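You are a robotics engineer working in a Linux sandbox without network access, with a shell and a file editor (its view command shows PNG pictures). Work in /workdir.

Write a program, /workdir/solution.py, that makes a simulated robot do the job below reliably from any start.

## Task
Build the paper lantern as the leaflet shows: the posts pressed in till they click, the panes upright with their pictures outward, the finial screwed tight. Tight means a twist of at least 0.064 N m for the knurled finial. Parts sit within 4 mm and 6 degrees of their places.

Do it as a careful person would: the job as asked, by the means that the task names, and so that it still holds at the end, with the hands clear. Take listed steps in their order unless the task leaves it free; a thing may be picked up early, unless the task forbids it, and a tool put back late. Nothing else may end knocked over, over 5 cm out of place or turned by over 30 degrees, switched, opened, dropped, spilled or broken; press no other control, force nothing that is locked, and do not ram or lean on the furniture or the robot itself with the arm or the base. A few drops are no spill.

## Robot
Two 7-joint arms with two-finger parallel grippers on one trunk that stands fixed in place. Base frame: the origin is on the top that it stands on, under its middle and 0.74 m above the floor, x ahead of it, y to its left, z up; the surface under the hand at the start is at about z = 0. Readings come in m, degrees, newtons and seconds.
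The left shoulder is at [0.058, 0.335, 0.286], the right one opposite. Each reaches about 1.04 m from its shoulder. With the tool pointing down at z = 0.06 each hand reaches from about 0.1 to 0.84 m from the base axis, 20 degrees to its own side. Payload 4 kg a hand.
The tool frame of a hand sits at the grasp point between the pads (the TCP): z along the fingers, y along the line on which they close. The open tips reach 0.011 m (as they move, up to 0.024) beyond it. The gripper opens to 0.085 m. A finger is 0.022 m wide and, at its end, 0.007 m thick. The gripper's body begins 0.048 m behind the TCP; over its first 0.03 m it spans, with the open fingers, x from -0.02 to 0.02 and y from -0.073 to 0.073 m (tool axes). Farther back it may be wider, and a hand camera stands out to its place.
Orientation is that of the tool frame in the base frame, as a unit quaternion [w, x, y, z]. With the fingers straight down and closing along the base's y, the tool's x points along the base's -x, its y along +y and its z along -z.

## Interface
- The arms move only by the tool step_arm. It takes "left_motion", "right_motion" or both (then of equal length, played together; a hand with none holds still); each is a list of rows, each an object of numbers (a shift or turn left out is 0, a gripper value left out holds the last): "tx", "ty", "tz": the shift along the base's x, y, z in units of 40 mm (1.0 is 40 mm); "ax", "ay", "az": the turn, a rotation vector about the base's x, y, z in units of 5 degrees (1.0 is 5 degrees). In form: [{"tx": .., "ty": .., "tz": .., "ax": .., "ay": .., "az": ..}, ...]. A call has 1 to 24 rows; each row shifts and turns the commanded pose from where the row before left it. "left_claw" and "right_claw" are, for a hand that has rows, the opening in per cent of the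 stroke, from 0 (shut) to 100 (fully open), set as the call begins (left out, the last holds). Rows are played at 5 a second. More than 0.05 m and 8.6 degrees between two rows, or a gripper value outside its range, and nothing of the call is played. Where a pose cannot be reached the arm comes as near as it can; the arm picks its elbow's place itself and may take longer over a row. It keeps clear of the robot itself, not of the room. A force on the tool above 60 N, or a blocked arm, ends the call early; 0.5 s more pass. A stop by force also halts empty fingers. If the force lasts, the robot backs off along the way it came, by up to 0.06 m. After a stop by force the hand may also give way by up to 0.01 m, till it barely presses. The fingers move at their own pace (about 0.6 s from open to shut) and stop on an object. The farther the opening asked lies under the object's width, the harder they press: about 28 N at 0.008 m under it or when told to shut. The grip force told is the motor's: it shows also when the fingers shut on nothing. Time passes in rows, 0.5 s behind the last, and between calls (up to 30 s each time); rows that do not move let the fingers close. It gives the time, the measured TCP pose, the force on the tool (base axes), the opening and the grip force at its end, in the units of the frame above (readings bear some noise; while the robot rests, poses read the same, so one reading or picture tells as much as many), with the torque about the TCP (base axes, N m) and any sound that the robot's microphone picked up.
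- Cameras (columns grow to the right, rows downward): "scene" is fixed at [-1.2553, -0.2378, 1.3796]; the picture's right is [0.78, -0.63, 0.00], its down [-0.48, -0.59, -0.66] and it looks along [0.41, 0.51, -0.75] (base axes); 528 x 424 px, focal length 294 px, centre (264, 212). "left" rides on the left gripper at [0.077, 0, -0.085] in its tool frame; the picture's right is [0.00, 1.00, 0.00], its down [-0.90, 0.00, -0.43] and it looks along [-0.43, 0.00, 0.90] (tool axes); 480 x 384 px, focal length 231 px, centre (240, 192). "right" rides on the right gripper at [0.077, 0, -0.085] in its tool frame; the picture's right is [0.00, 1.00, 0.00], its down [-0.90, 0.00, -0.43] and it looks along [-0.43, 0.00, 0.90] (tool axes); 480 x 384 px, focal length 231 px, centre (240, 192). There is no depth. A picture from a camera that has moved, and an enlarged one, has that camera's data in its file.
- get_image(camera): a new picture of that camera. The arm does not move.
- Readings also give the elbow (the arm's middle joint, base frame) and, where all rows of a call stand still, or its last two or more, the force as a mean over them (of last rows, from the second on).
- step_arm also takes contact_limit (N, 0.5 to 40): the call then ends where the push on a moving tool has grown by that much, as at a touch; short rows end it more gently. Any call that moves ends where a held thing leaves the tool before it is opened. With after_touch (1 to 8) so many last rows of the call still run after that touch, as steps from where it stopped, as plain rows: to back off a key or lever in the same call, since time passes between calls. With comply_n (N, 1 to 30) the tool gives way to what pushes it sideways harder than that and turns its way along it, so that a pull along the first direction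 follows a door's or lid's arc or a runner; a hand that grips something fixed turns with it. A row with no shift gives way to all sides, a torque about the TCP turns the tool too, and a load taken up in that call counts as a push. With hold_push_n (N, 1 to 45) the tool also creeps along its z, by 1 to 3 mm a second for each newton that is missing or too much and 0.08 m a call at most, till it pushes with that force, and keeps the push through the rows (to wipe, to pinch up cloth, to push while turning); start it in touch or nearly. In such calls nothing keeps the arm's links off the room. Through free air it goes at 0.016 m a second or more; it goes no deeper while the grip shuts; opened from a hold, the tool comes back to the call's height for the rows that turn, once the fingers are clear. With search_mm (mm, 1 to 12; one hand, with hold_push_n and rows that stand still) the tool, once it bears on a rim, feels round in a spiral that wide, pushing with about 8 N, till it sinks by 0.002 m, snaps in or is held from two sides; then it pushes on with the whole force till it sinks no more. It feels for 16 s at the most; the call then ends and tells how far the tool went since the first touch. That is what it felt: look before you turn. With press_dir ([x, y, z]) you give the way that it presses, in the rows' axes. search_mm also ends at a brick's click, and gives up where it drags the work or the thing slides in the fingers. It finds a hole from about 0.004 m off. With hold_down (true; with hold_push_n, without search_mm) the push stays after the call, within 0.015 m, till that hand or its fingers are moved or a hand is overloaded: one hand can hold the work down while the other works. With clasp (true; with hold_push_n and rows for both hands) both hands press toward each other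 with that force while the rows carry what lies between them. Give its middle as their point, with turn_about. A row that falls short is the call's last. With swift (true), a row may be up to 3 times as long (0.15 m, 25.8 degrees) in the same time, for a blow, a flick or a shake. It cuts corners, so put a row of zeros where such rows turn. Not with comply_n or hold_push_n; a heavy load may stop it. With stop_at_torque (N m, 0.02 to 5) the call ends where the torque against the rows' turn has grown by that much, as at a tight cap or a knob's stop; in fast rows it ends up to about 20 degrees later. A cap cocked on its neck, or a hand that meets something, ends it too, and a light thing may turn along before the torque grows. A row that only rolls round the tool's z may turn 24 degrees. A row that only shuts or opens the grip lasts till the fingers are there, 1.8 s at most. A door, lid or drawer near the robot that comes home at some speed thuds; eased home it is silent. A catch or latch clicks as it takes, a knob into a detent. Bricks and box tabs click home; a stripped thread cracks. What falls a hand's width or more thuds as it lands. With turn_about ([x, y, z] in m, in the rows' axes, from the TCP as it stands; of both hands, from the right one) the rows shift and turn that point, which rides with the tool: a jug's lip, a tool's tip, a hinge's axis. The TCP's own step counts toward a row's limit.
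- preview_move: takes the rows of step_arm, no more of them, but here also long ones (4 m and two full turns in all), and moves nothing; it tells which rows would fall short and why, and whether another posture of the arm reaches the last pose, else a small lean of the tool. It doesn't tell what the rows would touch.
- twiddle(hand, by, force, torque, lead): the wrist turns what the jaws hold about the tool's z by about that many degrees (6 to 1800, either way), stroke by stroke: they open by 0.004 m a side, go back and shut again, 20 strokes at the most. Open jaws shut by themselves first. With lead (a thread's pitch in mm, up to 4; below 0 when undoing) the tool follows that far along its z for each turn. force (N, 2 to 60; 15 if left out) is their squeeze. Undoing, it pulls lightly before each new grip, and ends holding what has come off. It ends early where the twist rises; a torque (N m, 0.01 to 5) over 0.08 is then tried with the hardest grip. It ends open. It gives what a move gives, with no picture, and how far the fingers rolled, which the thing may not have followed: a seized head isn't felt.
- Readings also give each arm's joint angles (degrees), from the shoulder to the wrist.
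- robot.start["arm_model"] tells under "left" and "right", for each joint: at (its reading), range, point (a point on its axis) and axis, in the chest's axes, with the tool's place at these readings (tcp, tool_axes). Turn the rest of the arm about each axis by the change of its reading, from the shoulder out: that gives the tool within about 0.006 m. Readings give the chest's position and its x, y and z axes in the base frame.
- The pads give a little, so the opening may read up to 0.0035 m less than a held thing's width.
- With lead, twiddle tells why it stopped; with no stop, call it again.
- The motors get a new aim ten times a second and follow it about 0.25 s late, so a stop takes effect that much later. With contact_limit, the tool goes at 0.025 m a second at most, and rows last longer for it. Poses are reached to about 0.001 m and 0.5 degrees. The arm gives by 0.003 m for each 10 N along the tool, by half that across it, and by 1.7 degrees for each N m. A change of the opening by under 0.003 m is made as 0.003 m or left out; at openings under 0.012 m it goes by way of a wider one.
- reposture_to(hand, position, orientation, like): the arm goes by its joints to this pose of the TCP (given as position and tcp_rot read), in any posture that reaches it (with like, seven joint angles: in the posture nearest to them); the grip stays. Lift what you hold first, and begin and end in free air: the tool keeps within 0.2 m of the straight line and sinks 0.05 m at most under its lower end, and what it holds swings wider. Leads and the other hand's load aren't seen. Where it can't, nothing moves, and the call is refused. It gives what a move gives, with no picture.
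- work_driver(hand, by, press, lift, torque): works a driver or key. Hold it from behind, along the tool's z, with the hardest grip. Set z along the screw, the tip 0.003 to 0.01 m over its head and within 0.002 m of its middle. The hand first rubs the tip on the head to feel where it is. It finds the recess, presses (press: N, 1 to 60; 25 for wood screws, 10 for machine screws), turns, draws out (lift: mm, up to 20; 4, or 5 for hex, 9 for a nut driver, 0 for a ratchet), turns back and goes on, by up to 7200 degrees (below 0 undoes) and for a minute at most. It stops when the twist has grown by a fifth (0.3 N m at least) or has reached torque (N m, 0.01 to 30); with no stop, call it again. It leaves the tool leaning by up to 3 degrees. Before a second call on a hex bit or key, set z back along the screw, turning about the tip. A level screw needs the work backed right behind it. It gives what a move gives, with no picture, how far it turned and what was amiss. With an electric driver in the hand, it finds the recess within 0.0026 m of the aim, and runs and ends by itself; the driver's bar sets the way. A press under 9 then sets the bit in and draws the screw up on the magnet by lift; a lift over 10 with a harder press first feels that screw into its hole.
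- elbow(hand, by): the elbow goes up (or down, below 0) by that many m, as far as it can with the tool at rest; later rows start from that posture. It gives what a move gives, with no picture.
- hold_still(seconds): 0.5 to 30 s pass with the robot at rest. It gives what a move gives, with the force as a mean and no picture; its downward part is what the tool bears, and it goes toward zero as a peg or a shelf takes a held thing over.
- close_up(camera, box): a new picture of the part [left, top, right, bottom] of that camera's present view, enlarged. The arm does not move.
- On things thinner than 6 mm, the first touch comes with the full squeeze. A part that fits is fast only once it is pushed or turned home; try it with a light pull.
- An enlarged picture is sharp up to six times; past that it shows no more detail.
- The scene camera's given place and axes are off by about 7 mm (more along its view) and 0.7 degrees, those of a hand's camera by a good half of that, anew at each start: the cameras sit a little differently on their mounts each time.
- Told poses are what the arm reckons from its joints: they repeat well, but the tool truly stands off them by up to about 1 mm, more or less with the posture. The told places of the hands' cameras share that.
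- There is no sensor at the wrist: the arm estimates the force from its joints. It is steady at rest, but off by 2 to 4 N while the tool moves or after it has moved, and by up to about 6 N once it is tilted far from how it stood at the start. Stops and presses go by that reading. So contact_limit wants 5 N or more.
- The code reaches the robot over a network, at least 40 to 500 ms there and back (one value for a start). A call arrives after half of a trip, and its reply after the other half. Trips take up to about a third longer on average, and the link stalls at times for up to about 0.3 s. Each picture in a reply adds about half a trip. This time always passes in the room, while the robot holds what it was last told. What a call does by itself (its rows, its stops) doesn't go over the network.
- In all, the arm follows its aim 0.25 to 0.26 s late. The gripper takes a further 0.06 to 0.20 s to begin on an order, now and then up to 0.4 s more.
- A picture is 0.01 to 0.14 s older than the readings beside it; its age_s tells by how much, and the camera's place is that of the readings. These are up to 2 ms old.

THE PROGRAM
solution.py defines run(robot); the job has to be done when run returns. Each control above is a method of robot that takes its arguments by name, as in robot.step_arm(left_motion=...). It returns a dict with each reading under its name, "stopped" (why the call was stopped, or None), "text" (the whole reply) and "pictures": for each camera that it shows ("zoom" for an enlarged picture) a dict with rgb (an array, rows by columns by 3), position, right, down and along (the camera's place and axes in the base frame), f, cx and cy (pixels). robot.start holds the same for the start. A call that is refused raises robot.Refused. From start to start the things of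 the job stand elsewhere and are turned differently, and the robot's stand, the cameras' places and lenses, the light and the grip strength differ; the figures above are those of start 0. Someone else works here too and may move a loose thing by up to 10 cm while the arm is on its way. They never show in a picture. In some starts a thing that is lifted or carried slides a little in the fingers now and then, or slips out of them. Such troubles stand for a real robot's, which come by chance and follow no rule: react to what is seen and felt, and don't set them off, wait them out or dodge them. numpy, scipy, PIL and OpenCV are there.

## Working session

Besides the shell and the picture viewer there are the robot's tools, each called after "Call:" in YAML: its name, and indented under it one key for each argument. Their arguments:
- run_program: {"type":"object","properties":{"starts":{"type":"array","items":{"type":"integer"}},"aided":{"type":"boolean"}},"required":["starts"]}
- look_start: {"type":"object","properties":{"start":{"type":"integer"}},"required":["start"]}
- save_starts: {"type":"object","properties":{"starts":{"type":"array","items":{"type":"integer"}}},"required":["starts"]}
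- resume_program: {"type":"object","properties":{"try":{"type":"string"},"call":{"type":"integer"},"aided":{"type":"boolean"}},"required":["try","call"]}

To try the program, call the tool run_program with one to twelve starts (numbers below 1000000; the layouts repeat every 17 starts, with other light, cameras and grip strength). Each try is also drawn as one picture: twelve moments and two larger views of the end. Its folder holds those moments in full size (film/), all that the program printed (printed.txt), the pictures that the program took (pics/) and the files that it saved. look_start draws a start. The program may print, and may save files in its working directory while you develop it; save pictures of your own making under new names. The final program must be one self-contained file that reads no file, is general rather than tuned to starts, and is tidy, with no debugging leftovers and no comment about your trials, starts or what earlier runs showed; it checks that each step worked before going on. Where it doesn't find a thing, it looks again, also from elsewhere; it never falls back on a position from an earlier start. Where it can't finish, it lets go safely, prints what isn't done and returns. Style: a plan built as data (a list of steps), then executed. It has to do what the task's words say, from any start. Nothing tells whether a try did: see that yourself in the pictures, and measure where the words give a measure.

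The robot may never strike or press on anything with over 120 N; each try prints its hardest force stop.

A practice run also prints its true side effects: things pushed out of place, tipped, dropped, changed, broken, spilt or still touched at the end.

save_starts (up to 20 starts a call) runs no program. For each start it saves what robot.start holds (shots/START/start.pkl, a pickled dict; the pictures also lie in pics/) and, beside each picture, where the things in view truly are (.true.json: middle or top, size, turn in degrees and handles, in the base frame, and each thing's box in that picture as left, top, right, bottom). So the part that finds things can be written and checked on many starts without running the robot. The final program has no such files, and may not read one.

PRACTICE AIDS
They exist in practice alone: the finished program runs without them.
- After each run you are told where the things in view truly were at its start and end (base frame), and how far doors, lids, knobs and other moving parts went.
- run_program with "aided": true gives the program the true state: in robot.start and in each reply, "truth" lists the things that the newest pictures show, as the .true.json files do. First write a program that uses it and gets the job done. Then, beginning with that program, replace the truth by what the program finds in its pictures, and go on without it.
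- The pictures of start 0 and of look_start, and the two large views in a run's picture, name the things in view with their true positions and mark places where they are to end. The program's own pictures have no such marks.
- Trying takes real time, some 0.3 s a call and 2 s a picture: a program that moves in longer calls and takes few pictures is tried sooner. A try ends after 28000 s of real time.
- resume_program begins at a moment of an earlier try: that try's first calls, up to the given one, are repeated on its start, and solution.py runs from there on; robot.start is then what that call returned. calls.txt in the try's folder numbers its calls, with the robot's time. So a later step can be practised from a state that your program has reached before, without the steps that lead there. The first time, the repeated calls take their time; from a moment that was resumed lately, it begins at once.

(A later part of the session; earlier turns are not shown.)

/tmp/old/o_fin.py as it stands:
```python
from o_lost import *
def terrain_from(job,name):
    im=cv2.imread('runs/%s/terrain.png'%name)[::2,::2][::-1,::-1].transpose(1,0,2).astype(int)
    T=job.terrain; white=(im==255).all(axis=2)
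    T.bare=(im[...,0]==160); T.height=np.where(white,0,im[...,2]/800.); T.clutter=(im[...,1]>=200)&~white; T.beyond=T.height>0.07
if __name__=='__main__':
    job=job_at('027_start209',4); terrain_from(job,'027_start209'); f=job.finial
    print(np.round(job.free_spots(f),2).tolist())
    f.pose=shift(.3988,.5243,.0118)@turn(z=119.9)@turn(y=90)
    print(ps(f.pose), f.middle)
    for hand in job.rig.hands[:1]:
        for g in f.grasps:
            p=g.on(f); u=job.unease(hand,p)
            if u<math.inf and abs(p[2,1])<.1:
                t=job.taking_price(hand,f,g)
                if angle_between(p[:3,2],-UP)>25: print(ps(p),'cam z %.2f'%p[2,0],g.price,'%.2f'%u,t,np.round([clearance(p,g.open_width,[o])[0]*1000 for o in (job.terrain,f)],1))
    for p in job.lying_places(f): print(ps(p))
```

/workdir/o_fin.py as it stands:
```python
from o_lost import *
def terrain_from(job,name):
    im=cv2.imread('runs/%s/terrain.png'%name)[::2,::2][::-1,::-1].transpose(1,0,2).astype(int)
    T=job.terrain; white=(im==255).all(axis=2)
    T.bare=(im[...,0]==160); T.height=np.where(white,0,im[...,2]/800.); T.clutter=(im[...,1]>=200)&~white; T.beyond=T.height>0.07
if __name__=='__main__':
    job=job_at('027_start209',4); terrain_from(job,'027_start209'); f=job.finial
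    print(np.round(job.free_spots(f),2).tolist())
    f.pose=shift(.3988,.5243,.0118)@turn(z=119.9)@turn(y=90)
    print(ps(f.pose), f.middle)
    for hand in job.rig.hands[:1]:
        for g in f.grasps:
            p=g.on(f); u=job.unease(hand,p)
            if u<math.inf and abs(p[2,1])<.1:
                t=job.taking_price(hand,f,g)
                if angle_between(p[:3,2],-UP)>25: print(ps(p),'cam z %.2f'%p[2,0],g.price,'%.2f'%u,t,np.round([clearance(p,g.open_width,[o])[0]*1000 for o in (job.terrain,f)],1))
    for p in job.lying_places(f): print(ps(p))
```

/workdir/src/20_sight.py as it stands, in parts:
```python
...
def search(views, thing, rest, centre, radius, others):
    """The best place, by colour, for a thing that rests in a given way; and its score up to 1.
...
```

```bash
cd /workdir && cat mk_res2.py && cat my/x_resume.py && cat my/x_drop.py && cat my/x_cfg.py
```

```text
# mk_res2.py RUN STEP PART X Y NSTEPS : harness that restores a step's state, with one part lost near X,Y
import pickle,sys,base64,zlib
from o_fin import *
name,step,part,x,y,n=sys.argv[1],int(sys.argv[2]),sys.argv[3],float(sys.argv[4]),float(sys.argv[5]),int(sys.argv[6])
st=pickle.load(open('runs/%s/state_%02d.pkl'%(name,step),'rb')); job=job_at(name,step); terrain_from(job,name); T=job.terrain
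L=lambda a:None if a is None else np.asarray(a).tolist()
data=dict(things={i:(L(p),c) for i,(p,c) in st['things'].items()},hands=[[L(v) for v in h] for h in st['hands']],arm=st['start']['arm_model'],T={k:L(getattr(T,k)) for k in('bare','height','clutter','beyond')})
open('my/x_resume.py','w').write('''

def run(robot):
    import json,zlib,base64
    D=json.loads(zlib.decompress(base64.b64decode(%r)))
    pics={h:robot.get_image(camera=h)['pictures'][h] for h in('left','right')}
    class R:
        Refused=robot.Refused
        start={**robot.start,'arm_model':D['arm'],'pictures':pics}
        def __getattr__(s,k): return getattr(robot,k)
    job=Job(_Proxy(R())); _J[0]=job
    things=[job.base,job.leaflet,job.post_rack,job.pane_rack,*job.parts]; by={t.name:t for t in things[:4]}
    for i,t in enumerate(things):
        p,c=D['things'][str(i)]; t.pose=None if p is None else np.array(p); t.carrier=by.get(c)
    for h,(l,t,m) in zip(job.rig.hands,D['hands']): h.lens.pose,h.table_tint=np.array(l),np.array(t)
    for k,v in D['T'].items(): setattr(job.terrain,k,np.array(v))
    part=next(p for p in job.parts if p.name==%r); part.pose,part.carrier=shift(%r,%r,.1),None; part.forget()
    try:
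        job.recover()
        for step in PLAN[%d:%d]:
            if not carry_out(job,*step): print('failed',step[0]); break
    finally: _p('END',_t()); _pk.dump(_TR,open('truth.pkl','wb'))
ATTEMPTS=4
'''%(base64.b64encode(zlib.compress(json.dumps(data).encode())),part,x,y,step,step+n))


def run(robot):
    import json,zlib,base64
    D=json.loads(zlib.decompress(base64.b64decode(b'eJzt3duOG8m5puFbEXRsCUwmN0lfx5wJjYFsy3ZjetoL3W1gDRZ87/MntyqpqhRVRSb/iHzaxveWa0NGRsb3RpCqlv/n/R///PnXf/z+/s/v/uf9IvLTp0+Lj9tutVku1tvldrEZ1uvln94tPm52u3W36PrlcrlZLxbb8XOLRbft1+vFarvYrhe75Xrdj59eDv2q63bLbtkvN4vd0P/0p3efPhweYjHEAy9Wq9VyGL91fKZ4or5bLpa79XZ3eNR1Nwyr1W61XK4Wi1W3f65utRi6GFL8cN/3u37/oOM3L/th1227vl/sdsNiN47sw/j5VQxgu12uhvGjGNr4ILv4Z1gv+viRzWIxbI4X0e02m26ziaFsl8Nme3zk/ReP0X1c/BSf/vXfv/wSeN8dZiqeJ2Zot1rvhs1ysxm2u9X+yWM6lpvtut/F3CyW2+78SKshpmsTX95tt/0iZuLwVN9//6OPvH+Q8dp2y90ypqWPe7NZLIfVwwF3x49+fBnL0w2Pud4sx2ndrFe7Tddv9s8zbHbdYrtaxQpY72J2L480bIa4uXE/luuY5PXy8FSPff83j7zanh+ki5u26BebVaynzWaz3TxyFR+2H2Oqut0qFt4qxjWsv3w4TdpzF9af708fa2IZa267iUW6W/b7C4v10sea227jFgyL/nJh/Xo3rrlNLPyhj68enun7b3/0gc+PsY7xDlGRPq5vs1s/dl27j3Fnu1383Gq92G6Hvuy6Vofr6h5+U8Tq8sPdE59/8MVu9fSTvf/L59+/vB8/WL/o6T68+fk2jz7fh5td3/Zlz/f2CxxOhduLaOjHBbRcbVbjslx+7Pv1cjssN6tYF+vlZlwSJ5cNfRcLZbWOBmw2y4NQQlxhtu0ufNIv1uu9tp56lMMzrvvlNnS77Lvu+MC7sXmL1aJfDbv44vL4wMMqPj10UfJoQnj45NrHx/HYg4xPt+o2i9VyvdpuD/vCIjy73AzDctRHPM7qGdNe5mx37vJu/89608e+shqWxy1osQ05jP4c1qH6brE5XtpiE41dxdPFLG138byHBbNaD9tlt+6jfNthNxy3pv3D9FHukOquH2I7OZh8/4zdbhu7yPi5g4RDAaux/qvlbhHyWsYFf+g+xriGPlw3zm888jjxm8ujb8ZRxPbVD6ujK8ZHWa3iQcdhDPEDp2nbLRd9t9l2sVccxhx7XhebVkzxutusu75k1rrzZh5PHpttTMawHddKbJPd5an65brfhJq75enSNqshpjO+EHoKR+0dHNqLCVytYuNfxwr46sr263gbe8G2W8cePhxvySqcuN7EKtkOm9htd6d1HD+/2q1jxfexaYRm18d7MsR/4jn6dewG4c/ztK3HR4lFPsRCjo15d3yYGGSIetXHbYx7/tXWHt++C3MPsf8cZi6+J25f7Kn9/sNN0dR1X624mJy4wHFU0avT86/GTStGMcTCipu4PHw6tsN4ltiSx0aH/Q/XFoeLcYi7OLvEhrA+NykGOi6WWIqxmw/9ebXFSoilGVex2Z2eLlbKdtUvxu1nFcep3aGl6yH6FceDLv477sKnSRt35d12XK5dzOzydBwad5n9fY7DRJx/ut1h0sbmxrEn1nyM71j/OITEsW07DiE29657ZtL+6/OvX9799vmv/+cwc8uvZi70sdjFSoqLj4s8jyIuIYwSjNNerOf9442HmGhkzFO0YbE8zucqFstm/FJsklH7k2DDTnG83K1iOUfzl9vV9tLU2KfjdBjTvzku52X0qx+tFcIY9+LjONbb9S400nVx6IzbOBwfenyyfrPedpuYu1iNp8eI8q/jaBZqiK8Ph4kbolC7UQHb1Xp7PEhGv6PeMdRtfDoKXz5x/fkkFgfRbSyW8bg7KvR4Ehu244qJ54+zxXqzOj/isluM/41ObWM17Y636rFvf+SBz5taWCHO2uP6GDekzRNbXMGx+Hg++dAdvrgcmxDPuotzXxRo+eVDtzn/eIxjM3Yihjr6+2Dip37mw8NdP2w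53tJuGXtoLIRHxjt8jBcRsUdF90OvsTIKDlj/iUv45+df//b74SqO2/RuExtWH3vMeuhP22Msqxh1iGE7vow4Le6Qe6ya2BliYOvYMs42jNP+KOHteFZeHRbyh+MDxUqMr0fjRllevBx3Klq5iRc1p/5GzaPU23hNEAqIG3VcnItxnx5fEMRWHd+xOa25GEyUOhb8uOy71Xkw8TC72EqGURFx27fD+SnjMWM08Spo25+uJw7ty9i9d6P+uu0zy3m8nJDRg3+GwyF/8eCf+OTq43aIYYyjiBeTu8MWvB9y13XjS7zVajxtr4eD/uL7Ys6GGFYYf9Uf5jrWaayBUZyjSY8W2W6i57Hm+9iFx53heHjfj2U17gJxExdHL8TTREPj7L7rohL9V36KH40Ox/a7GO/N8QXpYnz1EYeWeI5Nv4mVcJrleD0cZduuY4OKRbw4jnk/vGG1jdd03XjXD/d1vJDx/LOOFz278eXv3taxYfSXcQ9PzfF+kk4Hx814Qw/HmqOi4lniBVdsf3HPhssZaBWrMLbt8R7GDrQ739jwU9zscYmMW9buvCCX/f4stRyPlavDufTwlPEKJV6GbuJcuD4OfDFOSNyY8aV0mPj46jAeIT4bU7QZBb1aXfa7UMx43O1i4PENx3HHqWTXjy/EoyDxI+eT4yZWZ9yK0aSnO9PFf2J3jxNQaHZ1esn55GIcHi7G9ZOLMa5hNb6nEY2LXfGyGGP1x/6wP2mMfVmvTqsxVul43g1NdUc7h/Jjr9qMr/ficNmtj6tx+6ANX63G3f74E+fnxWl5jW88jCfn2G9j7XXnjT92qXgdOm6Nw3pxrvz2wVVszqfz2MZ3IaRuPBbEjV9vvxpdzH5cTazc7WkxduPKH1do3ObNaTE+GPOThd/vYJ9/+7/7d41++fL3P/YffB7xqVt+XMb4u9343ev+43hmHlbxGnqU+PrjeOeH/uN2f2buh4+b0Ybvf/v86z++7K37IRS5f54Rhy1hudl/YsThE998x3L/v1brJ778oeu2+0+M+P479pvxv37+dT/4/SFg/yL+UJXYYE6n7U3XHb5wfC1z+HQcIPZGiXbs72V3mrRlOGP/hcVhwvvd6T7164Ma4yXE4Svb7rg4Vod3ItaHZdFvTu8/xOf7wxeGw1thUc/DLfjvn38/Dfu0nXenoS275eGMtz2+AXV8+nDscdc/PGqcEE4H7jhI7j8Vh6j9E8VSPL1DFVvy+JlNGOYwM7HnnH4qBrr/qfX5ZWV3WZPntTwcBzcO/Pdffv7bl/3Q//75l9+//OldKcYf/uOv/zX+5H5eVsd5ORwr1ovt/hv+9a9f/vfn/z48wafz0eEwhMOgLmfJ0zsyh//1zLDH08FvP//jn18v9nW83I6nXsZLpP18xU9tYlEdijfOxrD9ON7/2AU+7hIu9A+PrvRVf/xK/3CpH6YvFsV+EcbL6OMXhu54wcOhIrF8jmttcTTkeE4/rOnjK7DxLH7Q5Gmxn0ow7hxffyVO+qunFvtxrY9vlu66fak23fGd6ePnYx87rMn+ZNV4fXU6gMUBvjv80OklXGxf5yr0h8vdDsNhpP1u/f3PnXbUxennxndljqttfTntX2e9fzs14zsNT63381COHzwY3lffcd6gL9+7Pq/4ccn/r/1y/8vn3w7L9oXjBwCYLUa9JhgGAEAV4EwAgHJwJgBAOTgTAKAcnAkAUA7OBAAoB2cCAJSDMwEAysGZAADl4EwAgHJwJgBAOTgTAKAcnAkAUA7OBAAoB2cCAJSDMwEAysGZAADl4EwAgHJwJgBAOTgTAKAcnAkAUA7OBAAoB2cCAJSDMwEAysGZAADl4EwAgHJwJgBAOTgTAKAcnAkAUA7OBAAoB2cCAJSDMwEAysGZAADl4EwAgHJwJgBAOTgTAKAcnAkAUA7OBAAoB2cCAJSDM6EYf/z273OmGBDA1GBM+DG+ViVtwnzBl/AMnhIlacIMwZbwGEo0SZkwJ3AlPMBLJUmYMAswJRzwFkXSJbQNnpw9riVIsoRGwZLzxS30SJXQGjhyhri1HIkSmgFDzglTqpEmoX7w4yxwLzGSJFQMdmwbGbRIkVAjuLFRZBAhQUK1YMbWkEF99Ah1gxebQQbZkSM0AFasHxn0Ro3QCjixYmQQGjFCU2DEGpFBYbQI7YEPq8It1JJBhNQIacCJdWACjWQwITfC/UGKyTG5ODKYkBvhjiDFrLibJDI4kBvhfiDFPMhhhQzuu/ccwIxBiQmQygMZpJdqQmBWYMR7Ip8FMrgu03zArECHd0EyE2RQGwnCfcGF0yKPJzJYjf8gBWhwItzBGRn0RX2QGwx4a2RwSV2Z4rbBPECAN0MGl9SVKW4bzAoEeH1kcEldmeK2wRxBgFdEBpdMaizqg9rBgNd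ABind8bBGflAxOPBNyKCl+ymQ+6B+UODrkMFHdWWK2wbwEAT4OmRQSi2Z4oYBPAoGfCEyKKWWTHHDAJ4DA5Yig1JqyRQ3DKAADPhDZFBKXZnitgEUgABfiAyCqSVT3DCA58CAL0QGs9SVKW4bwKMgwBcig1LyCo0QoTZQYCky2Cej9V4+SyluJ8ARHFiKDC7K6b1XT1eK+wrAgqXIYKbk5nvthKW4vzBjzF2DhZ3M4KhK7PfaiUuxHGCOmLsEX9zVljLfvKZYDDArUOCrqtpS5pvdFEsC5gEGfFVHW8qss5tiYUDjIMA3VLSlzDrHKZYHtAr+e3tF7yioeTiQCeF2oMBrNTSHje79/NOMNMVigXZAg9eqZjL1JBvOTSY4xZqBBkCDt2tpG8ZJMgwqhBuBA+/Q24nbO/2Ar/H4aacTmgMLXq3EeQs7xbhv9OjZpxYaAAneUBpJ+nqTYecVa4olBJWAAG9ujHuVdvqruOPpjwHhhaC+dNJo4RpamEFoFaSX2RTVX0A1E5cC9V9BcrBdLbJ4ZsBFo6/nSmejvGoHXiOYrtX+3/VyU81uiqX18qlIMdBmQHQZqviyVX7lfjRn2cz+qHHMzYDsnliDd6tktomY6Cqad981N7cUnakYrJfNehnW9R1H3tKET7QxpGhQVWC9rxZUqhredUUnGGylM36Xp0jRoarAe2kLeG8hphhL/ulNsy2kKEsdYL3s/UstnOZn/yqDmXReUpQlOVgve+/SCsd9yH2XUrQmK3ivwtoluVg3IuX8ZLg5dYD86qpewguc2R1IPCXFs5ZiKAnAflVWMNu1ND/hqSbhKnOYYij3BPW1WMjpRz6jya3Rdo9MZYoBcV7tyNDCHy/o7AbIMH9NmY7wCG8m3qvPAhmupF3P1X81ZJcTGfpZjxEyjL0tL7R7ZVSXExm6mtkOGUbblgnmcZVElxMZepvLFBnG15QBZnSpLJcaGcp7b11kGFFLzZ/PlXJcRchQYVl3/du/QoKrHRkaLKvrf/MXSHBtIUOPJ/JEhqFU7IEGL4nh5oMMPZ7YEBkGVocdWrgGhoO6W//2JmUYbT5P1DnqPCC5rGjPKgmrnvAy2Y7tZotmZFJL+zNedfbxVQXKS45GjhETFyyD7a53+VnHVTF4rw4QX84LuvkEJB1W/WC+GnHrRdt6uTI48Idzw3m3BfVVjJst4Vl2LJED767dWYD76sf1V/Ks25XBgbQ3CdivGVxjXetYCi3R3jRgv9bwqrWuaDefCKZLCPprFBmaV0UXM0xL85OcDrzXNjL0MHU/M0xEg9OaHLQ3C2SoY66yZrjmFuaxRpDeLJChjpmKm+Eq65y5+kF5c0KGVt6zyxmupI6ZahR0N0NkaOU9Gp1h7LlnqG2Q3eyRoZzTFDvDaLPNyZxAdtCeCdq9Mo57NagO5iaEVjPFMsoKogO+ayRTLKCsYDogvPozxaJJDq4DymsgUyyX5CA74Ly6M8USqQN0B6xXeaZYHHWA74D26s0UC6IqMB4QX8WZYilUBcoD5qs5UyyCqsB5QH2VZoobXyNYD66JDDKYT6a45TWC9uAGyOCEtjPFba4YxAe3QwZDtJopbnDFYD64OTKIor1McWsrBvXBVMjgizYyxe2sH+QHEyODPWrPFDeyfrAf3AcZJFJjprh5zYD/4K7IoJS6MsVtawYECBmQwSy1ZIob1gwYEBIhg2AyZ4qb1Bo4EPIhg25yZorb0xpIENIig3XyZIpb0ihoELIjg4MyZIqb0Sh4ECpBBhURYasgQqgLGYzEgQ2CCqFKZPATFzYFLoSakUFTNNgK2BAaQAZp0WH9oENoBxncxYc1gw8BAMrBmQAA5eBMAIBycCYAQDk4EwCgHJwJAFAOzgQAKAdnAgCUgzMBAMrBmQAA5eBMAIBycCYAQDk4EwCgHJwJAFAOzgQAKAdnAgCUgzMBAMrBmQAA5eBMAIBycCYAQDl+Cmm+/+eXn//xzz/e//ndp0+Lj/2f3gkhqonx3HPvMQghXhZ6K0R9obdC1Bd6K0R9obdC1Bd6K0R9obdC1Bd6K0R9obdC1Bd6K0R9obdC1Bd6K0R9obdC1Bd6K0R9obdC1Bd6K0R9obdC1Bd6K0R9obdC1Bd6K0R9obdC1Bd6K0R9obdC1Bd6K0R9obdC1Bd6K0R9obdC1Bd6K0R9obdC1Bd6K0R9obdC1Bd6K0R9obdC1Bd6myyWw2a5fvyD+w9OZAwdThHL7bA9FHbdHz9YDk9+cP6e00/d/wJEntDpO8alyavTHrzsDh90u+Nnum335Ae7b3/q/Dj3vzaRIvT7PvFcozfHLbnrj/Xvuv7JD87fszlv9souvg09nzweqfjTzV4Mx+9ZrDdPfnD6HqUXPwh9nzJKqv5cw78JhRcvCF2fKF5Z8+d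D2UVZ6Pnt4yYVv4Syix+Gnt80blzxSyi7eC70/FYxWcUvoeziidDzG8QdKn4JZRffh55fN+5a8Usou3gQen61SFLxSyi7OIWevzGe+/3V+9b8EgovFrr+lnjR77LeqeaXUPi5h66/Kt76+6z3CoWfcej6S+PKv8t6h1D4eYauvyASvyR/USj77ELPy6KVil9C2ecUev7DaK/il1D2mYSePxctV/wSyt5+6PkTMY+KX0LZmw49/z7mVvFLKHuroecPYr4Vv4SyNxh6fgoVV/Z2Q8/fqfhToezNxNx7ruLKPoeYcc9VXNlnE/PsuYor+7xidj1XcWWfYcyp5yqu7HONmfRcxZV91tF+z1Vc2UXTPVdxZRf7aLXnKq7s4hIN9lzFlV18E231XMUzhLLni2Z6fvl71VU8Qyh7qmin56e1cvn71NX7nqHoWaKFjj93Uj//Perqregzjco77pReSSi7nr8hlutTq53Sc4ei6/iLYzmcT+mnxbI9LR+n9Jyh6Dr+knjuqK7jiUPRdbwwvJlecyi6jj8btvA2QtF1/KmwhTcUiq7jD8MW3mQouo6fwxbebij67DtuC59DKPqsO24Ln0so+vw6bgufYSj6vDruV1ZnGoo+g477lVWh6Dqu4zMIRdfx+69CoegZQ8dFbaHoOi5mEIqu42IGoeg6LmYQiq7jYgah6BV3/FB0vwMjfhyKXnPH/S6rKAxFr7TjDuziJaHoOi5mEIqu42IGoeg6LpqIxWkVPPPBJeZdfJ0X9cbieOtP/Vz0z+D8TYuvHTDb+tfR/EP9/TGbePdM39fH/7l5BqfvoYEaDeAP4WYf35W/pPVU0JAF+gdT7jAws7ieAOjgsajOBA4F84tbSaBQCcvvdpiWtVCbEfoHs+2A0HpMI4MfqOGb52xdDHU6wVFhBnEPHTwuh+e+pz0vVKmE/sFEOys0F/e3wczdULEWHBdajGxGeDFa0UO9ZugfzLFTQ/1RvRSaU0Ttdnjm8EATdUVjclh/u+jqtkXlougfTC9bVBqNOeKI429WLr59sVutMVqQBWNUHG164htdPPj3q6qWRjO+II3qomlVfPcLFN/Ei6xxeq19/4Y1JgzWqCnmIYoHv5f9TTxjjdOb9Od/jfD+xWpRFoyRP87n8z5Dwe+giUuc1t75D/TPf6XA+S8ZOP+1A1xxsyCMrNGUK14piQeLjinuH3SRMNowxVsU8WC18USSIIuEUe1bFW/2w4NVRhKZgilyxaKyA8V13PBgcRFEumCJXFHDUeKKZniwqughZ3BEmsj9WxS3EoM/AM0eFJEm3vIXytYghQcr6HJk8HtUieM5PfiXz6eN+x8h+ut74LkTgt/CThj+ffM8keKvnHtzVHYk2AcVfH1XvHbIEzd2wvrha5OrvjZ4sEzyv6d4CTY4hbcTEsZ1/wDzJm8LXKKytw4vQQIPggkSxq3/72quEzW+INgHBXwfPJArfvB/U/msGKYsf01vDF6CAZ4IGkgYl/8r6h+8aTBF8R/c+Oq2/n1o/3NBAVnjqTPBzev+4E7X9I7fJXT+h6H4qePh35N2k6j2Tb1L6HlZKPtMo+6j+z50/AWh6LOKut+Xu4SOvzQUfS7RwBa+Dx1/VSh629HKFr4PHX99KHqz0coWvg8df2MoeotR9x+YfRM6fo1Q9HaigT8s+yZ0/Gqh6E1EU8f0fej4dUPRK46m3mm7hI7fIBS9zmhvC9+Hjt8qFL26aOqdtkvo+E1D0SuJ9t5pu4SO3z4UPX80ekzfh45PFIqeNRp9p+0SOj5lKHrCaHkL34eOTx6KnisafaftEjp+n1D0DNHyO22X0PE7hqIn6Xizx/R96Pi9Q9HvWu9m32m7hI6nCEW3hd8sdDxPKPpdO97YO22X0PFkoeiT1bvtd9ouoeMZQ9Gn3cKbPabvQ8fThqLfZwtv5J22S+h47lB0W/hbQ8crCEW3hb8hdLyWUHRb+OtCx6sKRb9ix5v9w7JvQsfrC0V/Zb3n8odl34SOVxqK/pYtfC7H9H3oeM2h6NfYwtt8p+0SOl59KLot/NnQ8TZC0Us7Ppd32i6h4w2Foj9W75m+03YJHW8tFP3JLXx+x/R96HiTMfOie6ft69DxdmOWRX+m3jPdxveh543HK8tea+tfVPP5bOf70PU5REnhzy9hn2u+Dwo/oJrHg29mE49I5/Si+Rn7+ODFH1DM98Ez84rzy/PnrHP643UfvPiD3bezOl+17INf5hoX06zP2+3gg1d+cJ7D+by9+mRwijj/wp8PXvrB/W9eguAQIeoLvRWivtBbIeoLvRWivtBbIeoLvRWivtBbIeoLvRWivtBbIeoLvRWivtBbIeoLvRWivtBbIeoLvRWivvgpivv+r7/8+48/vvz2/s/vPn36++dffv/yp3c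AAPADjAefBMMAAKgCnAkAUA7OBAAoB2cCAJSDMwEAysGZAADl4EwAgHJwJgBAOTgTAKAcnAkAUA7OBAAoB2cCAJSDMwEAysGZAADl4EwAgHJwJgBAOTgTAKAcnAkAUA7OBAAoB2cCAJSDMwEAysGZAADl4EwAgHJwJgBAOTgTAKAcnAkAUA7OBAAoB2cCAJSDMwEAysGZAADl4EwAgHJwJgBAOTgTAKAcnAkAUA7OBAAoB2cCAJSDMwEAysGZAADl4EwAgHJwJgBAOTgTAKAcnAkAUA7OBAAoB2cCAJSDMwEAysGZAADl4EwAgHJwJgBAOTgTAKAcnAkAUA7OBAAoB2cCAJSDMwEAysGZAADl4EwAgHJwJgBAOTgTAKAcnAkAUA7OBAAoB2cCAJSDMwEAysGZAADl4EwAgHJwJgBAOTgTAKAcnAkAUA7OBAAoB2cCAJSDMwEAysGZAADl4EwAgHJwJgBAOTgTAKAcnAkAUA7OBAAoB2cCAJSDMwEAysGZAADl4EwAgHJwJgBAOTgTAKAcnAkAUA7OBAAoB2cCAJSDMwEAysGZAADl4EwAgHJwJgBAOTgTAKAcnAkAUA7OBAAoB2cCAJSDMwEAysGZAADl4EwAgHJwJgBAOTgTAKAcnAkAUA7OBAAoB2cCAJSDMwEAysGZAADl4EyAqvHHb/9+NFMMrjXwJUBleMqQnHlbkCVALSi3JGNeHVQJkB6vcyRfXg9ECZAXbzfkD21JpD8ESwIkxHX1WKhKwnwEFAmQCbdz4yMa9Pr8edAjQApM48UXWDPFrNwT5AhwX2SwooPj9+BGgDshgwip8SlQI8DUyGBAZnwezAgwGTKojxKLwIwAt0cG9VHiS8CMADdEBvVR4ivAjAA3RAYDcuJrQI0AN0QGEZLiq8CNALcHLdYIdgS4PXixStAjwGRgxtpAkAB3AjlWAY4EuC/oMTtYEiAFaDIvaBIgE7gxJ5gSICFIMh24EiAhWDIfyBKgFjDl3UGYAJWBK+8JygQAKAdnAgCUgzMBAMrBmQAA5eBMAIBycCYAQDk4EwCgHJwJAFAOzgQAKAdnAgCUgzMBAMrBmQAA5eBMAIBycCYAQDk4EwCgHJwJAFAOzgQAKAdnAgCUgzMBAMrBmQAA5eBMAIBycCYAQDk4EwCgHJwJAFAOzgQAKAdnAgCUgzMBAMrBmQAA5eBMAIBycCYAQDk4EwCgHJwJAFAOzgQAKAdnAgCUgzMBAMrBmQAA5eBMAIBycCYAQDk4EwCgHJwJAFAOzgQAKAdnAgCUgzMBAMrBmQAA5eBMAIBycCYAQDk4EwCgHJwJAFAOzgQAKAdnAgCUgzMBAMrBmQAA5eBMAIBycCYAQDk4EwCgHJwJAFAOzgQAKAdnAgCUgzMBAMrBmQAA5fgppPn+L1/+379+/dv7P7/79OmP3/4dX5JSyilyPLXdfxRSyvkk60gpp03WkVJOm6wjpZw2WUdKOW2yjpRy2mQdKeW0yTpSymmTdaSU0ybrSCmnTdaRUk6brCOlnDZZR0o5bbKOlHLaZB0p5bTJOlLKaZN1pJTTJutIKadN1pFSTpusI6WcNllHSjltso6UctpkHSnltMk6Usppk3WklNMm60gpp03WkVJOm6wjpZw2WUdKOW2yjpRy2mQdKeW0yTpSymmTdaSU0ybrSCmnTdaRUk6brCOlnDZZR0o5bbJOy/n3z7/8/h0yDEzOPYmntXxUNgwk0yX3tJPl1uEgmSHZp4V8rXdYSN43+afuvI55eEjeKxmo1ryFe5hITp8cVF/e3j5cJKdMFqopp/YPG8lpkofqyPsaiI/krZOJsmcK+TCSvHlyUd5MIRxOkpMlG2XMFJJhJTl58lGWTKEUYpL3Tkq6f6bQCDXJLElK98wU6iAnmS1p6T6ZQhf0JLMmMU2dKRRBUDJ7UtN0mUILmZDhpsi8SU5TZAoV5EWGWyQzJj3dNlPUvxZkuGEyVxLUrTJF5etEhtsnsyRFXT9T1LwFZLiZ8v5JUtfMFNVuDxlurbxn0tR1MkWdW0eGGy3vk0T11kxR4Xkhw22XUydVvT5T1HbOyLAI5HRJVq/JFFUF0ppb0tXLMkU9gbbmmoRVmikqCcQ196QssmoWGRaPJC26AvKafdIWYc0GGRaWJC7KAgKbbVIXac0WGRadJC/aAhKbXc5dXynqAzmQYUFKAiMw4LG55HwNlqIskBgZVqnkMPYCLms9WQyAzCpPGgNgs9pzXh5LUQRoAhnWs2QyAEJrKueishTLHtpFhkU+9yQzAE5rI9u3WYpFDjNDhpU/x+QzAFprJlsWWoolDXDvIswrKQ2A2VrKNp2WYgEDcBursRrMCRmq0mbSGgC7tZa8BpACGYrTThIbQCZk6E8LyWwACZGhRnUntQHkRYY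21ZrcBpAeGUpVX7YpN4qDBpGhVDUluQHUhQzdqiPZDaBKZKhY9qQ3gJqRoWl5k98AGkCGwmVMggNoBxl6lysZDqA5ZKhflmxZcUQHs0aG+t0/KQ6gbWRoIccxHcBtkaGFHMdxAFRHclQHQHUkR3IAXDdPy3EdwPxcx3IAcNPC3T/nqDmyA5iV7OarObIDmIns5q45sgNoXnY0R3YAjcuO5sgOoHHZ0RzZATQuO5ojO4AXIUM1aY7sAFiO5bgOgOQk1QFw3CwzxWIDoDiKIzoAhrv3KGrOFAsPgNkeSX5jOYAfIEPF6I3eAHiN3TgO4AfIUCpyy5QpliUAt3EbwwE04zRm4zcAYpOvzhTLFaB9odEauQFckKEjrFZnpljAAKQmqQ2aRIY6UFormWJJw6yRoQeM1lamWNgwM2RY+XzWbqZY5DAXZFjydNZ6pljq0C4yLHIym1OmWPbQIDKsbi6bX6ZY/NASMixrKptrpqgA1I0MC5nI5L17AHUjwwrmMclm8BpkWLMsJrkMSOwHSWK1ZoqaQGJkWKUcJpkMuIvBWs8UxYEcyLAgCUzSGLwIGZYgfUkSA/Zir/lmikIBeZGXpDAgrQdJXe1niooBczGXfEWmKBowFm9J9ponMiwl2pLkBazFWpK7WkOGVXP/5Ky5Z4oyAmWVJmXJMVNUEqjqR0lY8pIp6gl89WTylfw2U5QUUqyFXMlW8vFMUdg5I8MiyJVkJZ/LFLWdJTLc/VzJVfLHmaK8M0GG+50xmUqWZooit44MNzpjEpV8Waaoc3vIcGvzJk3J12SKajeEDPc0b7KUfH2mKHgLyHAz8yZJybdmiprXiQy3L3tSlLxOpqh8Zchw37InQ8lrZorip0eGO1VH8pO8fqaQQEJkuDc1JTvJW2UKIaRAhrtRX3KTnCJTKIKS6kliklJOm6wjpZw2WUdKOW2yjpRy2mQdKeW0yTpSymmTdaSU0ybrSCmnTdaRUk6brCOlnDZZR0o5bbKOlHLaZB0p5bTJOlLKaZN1pJTTJutIKadN1pFSTpusI6WcNn/66T//+f/1L140')))
    pics={h:robot.get_image(camera=h)['pictures'][h] for h in('left','right')}
    class R:
        Refused=robot.Refused
        start={**robot.start,'arm_model':D['arm'],'pictures':pics}
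        def __getattr__(s,k): return getattr(robot,k)
    job=Job(_Proxy(R())); _J[0]=job
    things=[job.base,job.leaflet,job.post_rack,job.pane_rack,*job.parts]; by={t.name:t for t in things[:4]}
    for i,t in enumerate(things):
        p,c=D['things'][str(i)]; t.pose=None if p is None else np.array(p); t.carrier=by.get(c)
    for h,(l,t,m) in zip(job.rig.hands,D['hands']): h.lens.pose,h.table_tint=np.array(l),np.array(t)
    for k,v in D['T'].items(): setattr(job.terrain,k,np.array(v))
    part=next(p for p in job.parts if p.name=='tree pane'); part.pose,part.carrier=shift(0.283,0.318,.1),None; part.forget()
    try:
        job.recover()
        for step in PLAN[13:15]:
            if not carry_out(job,*step): print('failed',step[0]); break
    finally: _p('END',_t()); _pk.dump(_TR,open('truth.pkl','wb'))
ATTEMPTS=4

# ---- practice harness: opens the claw in mid carry, to exercise the recovery code
_rng=[None]; _todo=[None]
_lu=Job.line_up
def _line_up(self,hand,place,entry):
    if _rng[0] is None:
        _rng[0]=np.random.default_rng(int(self.rig.robot.start['pictures']['scene']['rgb'].sum())+_SEED)
        r=_rng[0]; panes=list(self.panes.values())
        _todo[0]=[self.posts[i] for i in r.permutation(4)[:_DROPS.get('post',0)]]+[panes[i] for i in r.permutation(4)[:_DROPS.get('pane',0)]]
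        _todo[0]+=[p for p in(self.tea_light,self.roof,self.finial) if r.random()<_DROPS.get(p.name,0)]
    if hand.held in _todo[0]:
        _todo[0].remove(hand.held); hand.drop_at=_rng[0].random()
    return _lu(self,hand,place,entry)
Job.line_up=_line_up
_pl=Hand.play
def _play(self,rows,opening=None,**o):
    share=getattr(self,'drop_at',None)
    if share is None or not self.held: return _pl(self,rows,opening,**o)
    self.drop_at=None; n=int(share*len(rows))
    if n: _pl(self,rows[:n])
    _p('   DROP',self.held.name,_ps(self.held.world),'share %.2f'%share)
    self.rig.call('step_arm',**{self.name+'_motion':(rows[n:n+1]+[STILL]*2),self.name+'_claw':min(100,100*(self.held.grasp.width+.014)/STROKE)})
    return _pl(self,[STILL]*4,0.0)
Hand.play=_play

_SEED=11; _DROPS={'pane':1,'tea light':.25,'roof':.7,'finial':.25}
```

```bash
cd /workdir && grep -n -B7 -A3 "TROUBLE" runs/079_start374/log.txt | cut -c1-230 | tail -60
```

```text
89-   home_in [0.3 0.7 0. ] -> [0.3 0.7 0. ] ang 0.32
90-   fit015 t771 tree pane 0.96 (329.1 328.9 23.1|y25.6 t89.5) | tree [-0.1,-0.2,0,0.1,0.7,0.1] cpu0.0
91-      #98 t772.4 step l n3 {'contact_limit': 5.0} P[367.6, 364.4, 33.4] F[-0.8, 1.0, 1.4] w85.3/0 J-15,32,-11,133,22,16,-58 
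92-      #99 t775.0 step l n4 {'left_claw': 88.2} P[367.9, 364.0, 37.6] F[-1.9, 0.5, 2.6] w76.0/2 J-16,31,-12,133,21,16,-57 stopped in row 4 (left hand): the held thing left the tool; the commanded pose is now the measured one
93-      #100 t776.8 step l n4 {'left_claw': 100.0} P[367.9, 363.8, 36.5] F[-1.8, 0.4, -2.4] w85.0/0 J-15,32,-11,132,22,17,-57 
94-      #101 t778.5 step l n5  P[366.0, 364.4, 106.1] F[-1.4, 0.2, -2.4] w85.0/0 J-23,21,-20,129,14,31,-50 
95:   TROUBLE t778 the fingers missed the tree pane
96-      #103 t780.6 step l n7  P[366.5, 363.8, 185.3] F[-2.5, 1.0, -0.4] w85.0/0 J-27,10,-23,122,6,48,-42 
97-      #105 t782.3 step l n3 {'left_claw': 100.0} P[394.5, 389.3, 233.0] F[-1.1, 0.1, -1.2] w85.0/0 J-28,8,-22,114,7,55,-38 
98-      #108 t785.5 step l n9 {'left_claw': 100.0} P[386.3, 340.3, 233.6] F[-1.1, 0.8, -0.8] w85.0/0 J-35,7,-34,115,2,55,28 
--
110-      #125 t804.7 step l n9 {'left_claw': 100.0} P[386.5, 358.8, 180.1] F[-1.1, 1.2, -2.4] w85.0/0 J-27,11,-24,122,5,43,6 
111-      #126 t806.4 step l n5 {'left_claw': 100.0} P[388.6, 347.3, 180.3] F[-1.5, -0.3, -1.3] w85.0/0 J-32,13,-30,121,4,44,40 
112-      #129 t809.9 step l n11 {'left_claw': 100.0} P[341.0, 327.2, 171.8] F[-1.3, 1.1, -2.6] w85.0/0 J-32,11,-44,127,20,46,80 
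113-      #130 t811.8 step l n6 {'left_claw': 100.0} P[317.0, 317.3, 166.4] F[-0.4, -0.8, -0.8] w85.0/0 J-35,4,-51,137,22,36,107 
114-   track019 t812 tree pane 0.85 (331.3 327.4 23.4|y-129.9 t90.5) [370. 363.  23.] r0.11 views 3 call 131 cpu3.7 true [([0.37, 0.363, 0.023], 90)]
115-  > read_picture tree pane t812
116-   snow doubtful False (331.3 327.4 23.4|y-129.9 t90.5)
117:   TROUBLE t812 no hand can take the tree pane where it is
118-  > regroove tree pane t812
119:   TROUBLE t812 no hand can take the tree pane where it is
120-  > hand_round tree pane t812
121-   grasp tree pane left pick (370.0 362.7 35.7|y42.3 t179.5) strain 0.76 place (370.0 362.7 135.7|y42.3 t179.5) strain 0.00 cpu0.1
122-      #133 t819.4 step l n11 {'left_claw': 100.0} P[337.3, 336.2, 141.9] F[-2.0, -0.6, -2.6] w85.0/0 J-22,17,-33,127,21,45,41 
--
126-      #138 t825.7 step l n3  P[367.6, 362.1, 81.6] F[-1.3, 0.3, -1.4] w85.0/0 J-9,23,-4,130,5,26,-42 
127-      #139 t828.4 step l n10 {'contact_limit': 9.0} P[368.7, 362.3, 36.3] F[0.0, 0.6, -1.0] w85.0/0 J-7,31,-2,132,6,16,-43 
128-   home_in [ 0.2  0.2 -0.1] -> [ 0.2  0.2 -0.1] ang 0.26
129-   fit021 t828 tree pane 0.95 (330.4 327.4 23.1|y22.6 t89.4) | tree [0,0,0.2,-0.3,0.3,0] cpu0.0
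130-      #141 t830.0 step l n3 {'contact_limit': 5.0} P[369.1, 362.5, 32.9] F[-0.8, 1.8, 1.0] w85.3/0 J-7,32,-2,132,6,15,-43 
131-      #142 t832.7 step l n4 {'left_claw': 88.2} P[369.1, 362.6, 37.1] F[-2.0, 2.7, 5.1] w77.0/5 J-8,31,-3,133,6,15,-42 stopped in row 4 (left hand): the held thing left the tool; the commanded pose is now the measured one
132-      #144 t833.8 step l n5  P[369.7, 362.1, 49.8] F[-0.6, 0.9, -2.1] w75.6/0 J-8,28,-3,132,5,18,-42 stopped in row 3 (left hand): the held thing left the tool; the commanded pose is now the measured one
133:   TROUBLE t834 the tree pane has left the fingers
134-      #146 t836.8 step l n11  P[369.7, 362.1, 185.3] F[-1.4, -0.5, -2.6] w75.6/0 J-10,9,-5,122,2,48,-38 
135-      #148 t838.5 step l n3 {'left_claw': 100.0} P[394.8, 388.8, 233.3] F[-0.3, 0.2, -1.7] w85.3/0 J-12,6,-4,115,4,55,-35 
136-      #151 t841.7 step l n9 {'left_claw': 100.0} P[386.7, 340.2, 232.9] F[-1.6, 0.4, -2.3] w85.3/0 J-15,5,-11,116,-2,54,32 
--
148-      #168 t861.1 step l n9 {'left_claw': 100.0} P[389.6, 355.9, 180.1] F[-1.5, 0.3, -1.7] w85.3/0 J-9,10,-4,122,-1,43,13 
149-      #169 t862.7 step l n5 {'left_claw': 100.0} P[391.6, 344.1, 180.1] F[-0.8, -0.9, -1.4] w85.3/0 J-14,11,-10,121,-2,44,46 
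150-      #172 t866.3 step l n11 {'left_claw': 100.0} P[343.4, 324.1, 171.5] F[0.1, 0.7, -1.5] w85.3/0 J-11,9,-21,127,13,44,87 
151-      #173 t868.1 step l n6 {'left_claw': 100.0} P[319.7, 313.6, 166.0] F[-0.8, 0.3, -1.9] w85.3/0 J-10,3,-26,137,19,36,109 
152-   track025 t868 tree pane 0.90 (334.1 324.4 23.2|y-90.4 t90.5) [372. 360.  23.] r0.11 views 3 call 174 cpu3.6 true [([0.373, 0.36, 0.023], 90)]
153-  > read_picture tree pane t868
154-   snow doubtful False (334.1 324.4 23.2|y-90.4 t90.5)
155:   TROUBLE t868 no hand can take the tree pane where it is
156-  > regroove tree pane t868
157:   TROUBLE t868 no hand can take the tree pane where it is
158-  > hand_round tree pane t868
159-   grasp tree pane left pick (372.5 360.0 35.5|y42.7 t179.2) strain 0.77 place (372.5 360.0 135.5|y42.7 t179.2) strain 0.00 cpu0.1
160-      #176 t875.6 step l n11 {'left_claw': 100.0} P[340.5, 332.9, 142.0] F[-0.4, 0.0, -0.4] w85.3/0 J-6,15,-14,127,14,44,49 
--
164-      #181 t882.2 step l n3  P[371.7, 360.8, 81.2] F[-2.3, -0.2, -2.5] w85.3/0 J2,24,10,130,-9,27,-28 
165-      #182 t884.6 step l n9 {'contact_limit': 9.0} P[371.8, 360.5, 36.0] F[-1.1, -0.4, -1.9] w85.3/0 J-0,31,7,132,-11,17,-26 
166-   home_in [ 0.5 -0.3  0.4] -> [ 0.5 -0.3  0.4] ang 0.24
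167-   fit027 t885 tree pane 0.96 (333.2 324.4 23.1|y54.2 t89.4) | tree [-0.9,-0.4,0,0.1,0.1,0] cpu0.0
168-      #184 t886.5 step l n3 {'contact_limit': 5.0} P[372.0, 360.5, 32.8] F[-1.4, 1.4, 0.2] w85.3/0 J-0,32,7,132,-12,16,-25 stopped in row 3 (left hand): the force on the tool changed by as much as was asked; the commanded pose
169-      #185 t888.8 step l n4 {'left_claw': 88.2} P[371.4, 361.4, 35.3] F[-2.3, 1.2, 4.4] w78.8/8 J-1,31,7,132,-12,17,-25 stopped in row 4 (left hand): the held thing left the tool; the commanded pose is now the measured one
170-      #187 t889.9 step l n5  P[371.9, 361.0, 45.4] F[-1.1, 1.0, -0.7] w74.5/0 J-1,30,7,131,-11,19,-25 stopped in row 3 (left hand): the held thing left the tool; the commanded pose is now the measured one
171:   TROUBLE t890 the tree pane has left the fingers
172-END t890
```

```bash
cd /workdir && cat > o_edge.py <<'EOF'
import glob,re
for f in sorted(glob.glob('runs/0[4-7]*/log.txt')):
    L=open(f).read().split('\n')
    for i,l in enumerate(L):
        m=re.search(r"_claw': (8[78]\.\d)\} P\[(.*?)\] F\[(.*?)\] w([\d.]+)/(\d+)",l)
        if m and 'n4' in l:
            p=re.search(r"P\[(.*?)\] F\[(.*?)\] w([\d.]+)/(\d+)",L[i-1])
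            nxt=' '.join(L[i+1:i+6])
            tr=re.search(r'TROUBLE t\d+ (.{0,40})',nxt)
            if p: print(f[5:18],'before z',p[1].split(', ')[2],'F',p[2].split(', ')[2],'stop' if 'contact' in L[i-1].split('J')[-1] or 'touch' in L[i-1].split('J')[-1] else '    ','| after z',m[2].split(', ')[2],'F',m[3].split(', ')[2],'w',m[4],m[5],tr[1] if tr else 'ok')
EOF
python3 o_edge.py
```

```text
074_start357/ before z 10.5 F 2.7      | after z 14.9 F 4.7 w 76.4 3 the star pane has left the fingers      
074_start357/ before z 10.5 F 3.6      | after z 15.3 F 2.5 w 76.0 2 the fingers missed the star pane       #
074_start357/ before z 10.5 F 3.4      | after z 13.4 F 7.4 w 79.2 17 ok
074_start359/ before z 11.0 F 3.5      | after z 13.7 F 9.0 w 78.9 20 ok
074_start360/ before z 41.7 F -1.0      | after z 41.9 F -0.7 w 78.8 17 ok
074_start361/ before z 21.3 F -1.1      | after z 21.6 F -0.7 w 78.8 18 ok
074_start361/ before z 10.8 F -0.7      | after z 13.5 F 6.5 w 78.8 18 the star pane has left the fingers      
074_start364/ before z 71.8 F 1.2      | after z 72.1 F 1.4 w 78.8 18 ok
076_start364/ before z 11.0 F 2.3      | after z 13.8 F 7.5 w 78.8 18 ok
076_start364/ before z 15.5 F 3.3      | after z 17.1 F 6.0 w 78.8 18 ok
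077_start368/ before z 22.1 F -1.6      | after z 22.3 F -1.3 w 78.8 18 ok
077_start369/ before z 31.9 F -0.1      | after z 32.0 F 0.0 w 78.7 19 ok
077_start370/ before z 17.5 F -0.4      | after z 18.7 F 2.1 w 78.8 18 ok
077_start372/ before z 21.0 F -0.3      | after z 21.3 F 2.3 w 78.8 18 ok
077_start373/ before z 32.3 F 2.0      | after z 36.4 F 3.7 w 76.5 1 the fingers missed the moon pane       #
077_start373/ before z 31.9 F 4.3      | after z 35.1 F 8.8 w 79.2 17 ok
077_start373/ before z 28.2 F 0.0      | after z 28.5 F 0.6 w 79.2 17 ok
077_start376/ before z 32.9 F 2.8      | after z 35.8 F 5.9 w 78.7 18 ok
077_start376/ before z 11.0 F 0.9      | after z 13.7 F 7.4 w 78.7 18 the house pane has left the fingers     
077_start376/ before z 11.1 F 0.9      | after z 15.9 F 3.6 w 75.1 0 the fingers missed the house pane       
077_start376/ before z 10.7 F 3.8      | after z 13.5 F 9.0 w 78.7 18 the house pane has left the fingers
077_start376/ before z 10.9 F 2.6      | after z 13.5 F 7.1 w 78.7 18 ok
079_start374/ before z 33.4 F 1.4      | after z 37.6 F 2.6 w 76.0 2 the fingers missed the tree pane       #
079_start374/ before z 32.9 F 1.0      | after z 37.1 F 5.1 w 77.0 5 the tree pane has left the fingers      
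079_start374/ before z 32.8 F 0.2      | after z 35.3 F 4.4 w 78.8 8 the tree pane has left the fingers END t
```

```bash
cd /workdir && grep -n "DROP\|STEP\|TROUBLE\|track\|  > " runs/074_start357/log.txt | cut -c1-200 | sed -n 1,70p; grep -n -A6 "DROP star" runs/074_start357/log.txt | cut -c1-200
```

```text
1:STEP finding the parts t0 call 0
22:STEP calibrating the left camera t31 call 24
42:STEP calibrating the right camera t55 call 38
67:STEP finding the posts t86 call 58
73:STEP standing the finial up t95 call 65
85:  > stand_aside finial t108
213:   TROUBLE t114 no hand can take the finial where it is
214:  > lay_aside finial t114
246:  > stand_aside finial t199
276:STEP pressing in post 1 t245 call 202
312:STEP pressing in post 2 t295 call 242
339:STEP pressing in post 3 t334 call 272
365:STEP pressing in post 4 t374 call 301
393:STEP setting in the tea light t414 call 332
420:STEP finding the panes t455 call 363
430:  > read_picture house pane t473
432:  > read_picture moon pane t473
434:  > read_picture tree pane t473
436:  > read_picture star pane t473
438:STEP sliding in the house pane t473 call 377
465:  > read_picture house pane t518
467:STEP sliding in the moon pane t518 call 407
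497:  > read_picture moon pane t571
499:STEP sliding in the tree pane t571 call 441
528:  > read_picture tree pane t624
530:STEP sliding in the star pane t624 call 474
542:   DROP star pane (429.0 342.5 122.1|y-67.0 t0.2) share 0.25
545:   TROUBLE t644 the star pane has left the fingers
557:   track077 t662 star pane 0.97 (587.8 311.8 1.5|y120.9 t89.8) [536. 312.   2.] r0.22 views 2 call 509 cpu1.8 true [([0.534, 0.311, 0.001], 90)]
565:   track078 t682 star pane 0.98 (481.4 311.5 -0.3|y-69.6 t89.9) [534. 312.  -0.] r0.11 views 3 call 522 cpu2.9 true [([0.534, 0.311, 0.001], 90)]
566:  > read_picture star pane t682
568:   TROUBLE t682 no hand can take the star pane where it is
569:  > regroove star pane t682
570:   TROUBLE t682 no hand can take the star pane where it is
571:  > hand_round star pane t682
572:   TROUBLE t682 no hand can take the star pane where it is
573:  > drag_clear star pane t682
586:   track079 t712 star pane 0.18 (604.4 197.6 0.7|y85.7 t88.8) [639. 237.   2.] r0.22 views 2 call 540 cpu1.8 true [([0.561, 0.402, 0.001], 90)]
591:   track080 t726 star pane 0.17 (688.8 281.4 4.2|y102.7 t90.9) [650. 247.   3.] r0.22 views 4 call 548 cpu2.3 true [([0.561, 0.402, 0.001], 90)]
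608:   track081 t766 star pane 0.96 (509.4 401.8 -0.5|y84.4 t90.0) [562. 402.  -0.] r0.11 views 3 call 577 cpu2.8 true [([0.561, 0.402, 0.001], 90)]
609:  > read_picture star pane t766
611:   TROUBLE t766 no hand can take the star pane where it is
612:  > regroove star pane t766
613:   TROUBLE t766 no hand can take the star pane where it is
614:  > hand_round star pane t766
615:   TROUBLE t766 no hand can take the star pane where it is
616:  > drag_clear star pane t766
617:   TROUBLE t766 the star pane cannot be slid clear
618:   TROUBLE t766 no hand gets at the star pane
629:   track084 t789 star pane 0.10 (624.5 212.0 0.6|y31.3 t88.6) [656. 253.   2.] r0.22 views 2 call 596 cpu1.6 true [([0.561, 0.402, 0.001], 90)]
636:   track085 t806 star pane 0.17 (594.8 179.1 2.7|y142.2 t90.2) [628. 219.   2.] r0.22 views 4 call 606 cpu2.3 true [([0.561, 0.402, 0.001], 90)]
655:   track086 t855 star pane 0.89 (509.4 401.8 -0.1|y53.6 t89.9) [562. 402.  -0.] r0.11 views 3 call 637 cpu3.2 true [([0.561, 0.402, 0.001], 90)]
656:  > read_picture star pane t855
658:   TROUBLE t855 no hand can take the star pane where it is
659:  > regroove star pane t855
660:   TROUBLE t855 no hand can take the star pane where it is
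661:  > hand_round star pane t855
673:   TROUBLE t873 the star pane has left the fingers
684:   track091 t893 star pane 0.17 (688.3 298.2 5.1|y135.4 t90.0) [652. 261.   5.] r0.22 views 2 call 668 cpu1.7 true [([0.562, 0.398, 0.001], 90)]
691:   track092 t910 star pane 0.19 (679.3 258.7 -0.6|y158.7 t84.8) [633. 235.   4.] r0.22 views 4 call 678 cpu2.6 true [([0.562, 0.398, 0.001], 90)]
711:   track093 t961 star pane 0.94 (509.9 397.8 -0.4|y81.2 t90.0) [562. 398.  -0.] r0.11 views 3 call 710 cpu2.8 true [([0.562, 0.398, 0.001], 90)]
712:  > read_picture star pane t961
714:   TROUBLE t961 no hand can take the star pane where it is
715:  > regroove star pane t961
716:   TROUBLE t961 no hand can take the star pane where it is
717:  > hand_round star pane t961
718:   TROUBLE t961 no hand can take the star pane where it is
719:  > drag_clear star pane t961
720:   TROUBLE t961 the star pane cannot be slid clear
721:   TROUBLE t961 no hand gets at the star pane
542:   DROP star pane (429.0 342.5 122.1|y-67.0 t0.2) share 0.25
543-      #489 t642.2 step l n3 {'left_claw': 19.3} P[429.1, 342.6, 264.9] F[0.1, -0.8, -0.6] w16.0/0 J-129,-32,-94,101,-32,78,18 heard: thud, thud
544-      #490 t643.9 step l n4 {'left_claw': 0.0} P[429.0, 342.6, 264.9] F[0.1, -0.8, -0.6] w0.0/30 J-129,-32,-94,101,-32,78,18 
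545-   TROUBLE t644 the star pane has left the fingers
546-      #492 t645.4 step l n3 {'left_claw': 100.0} P[405.9, 374.8, 235.6] F[1.0, -0.4, -1.6] w85.2/0 J-126,-28,-92,112,-32,66,26 
547-      #495 t648.4 step l n9 {'left_claw': 100.0} P[358.4, 391.5, 235.1] F[0.4, 0.0, -2.0] w85.2/0 J-125,-43,-72,116,-40,78,-22 
548-      #496 t650.0 step l n5 {'left_claw': 100.0} P[334.5, 400.8, 235.8] F[1.2, 0.5, -0.9] w85.2/0 J-130,-51,-65,117,-42,86,-44 
```

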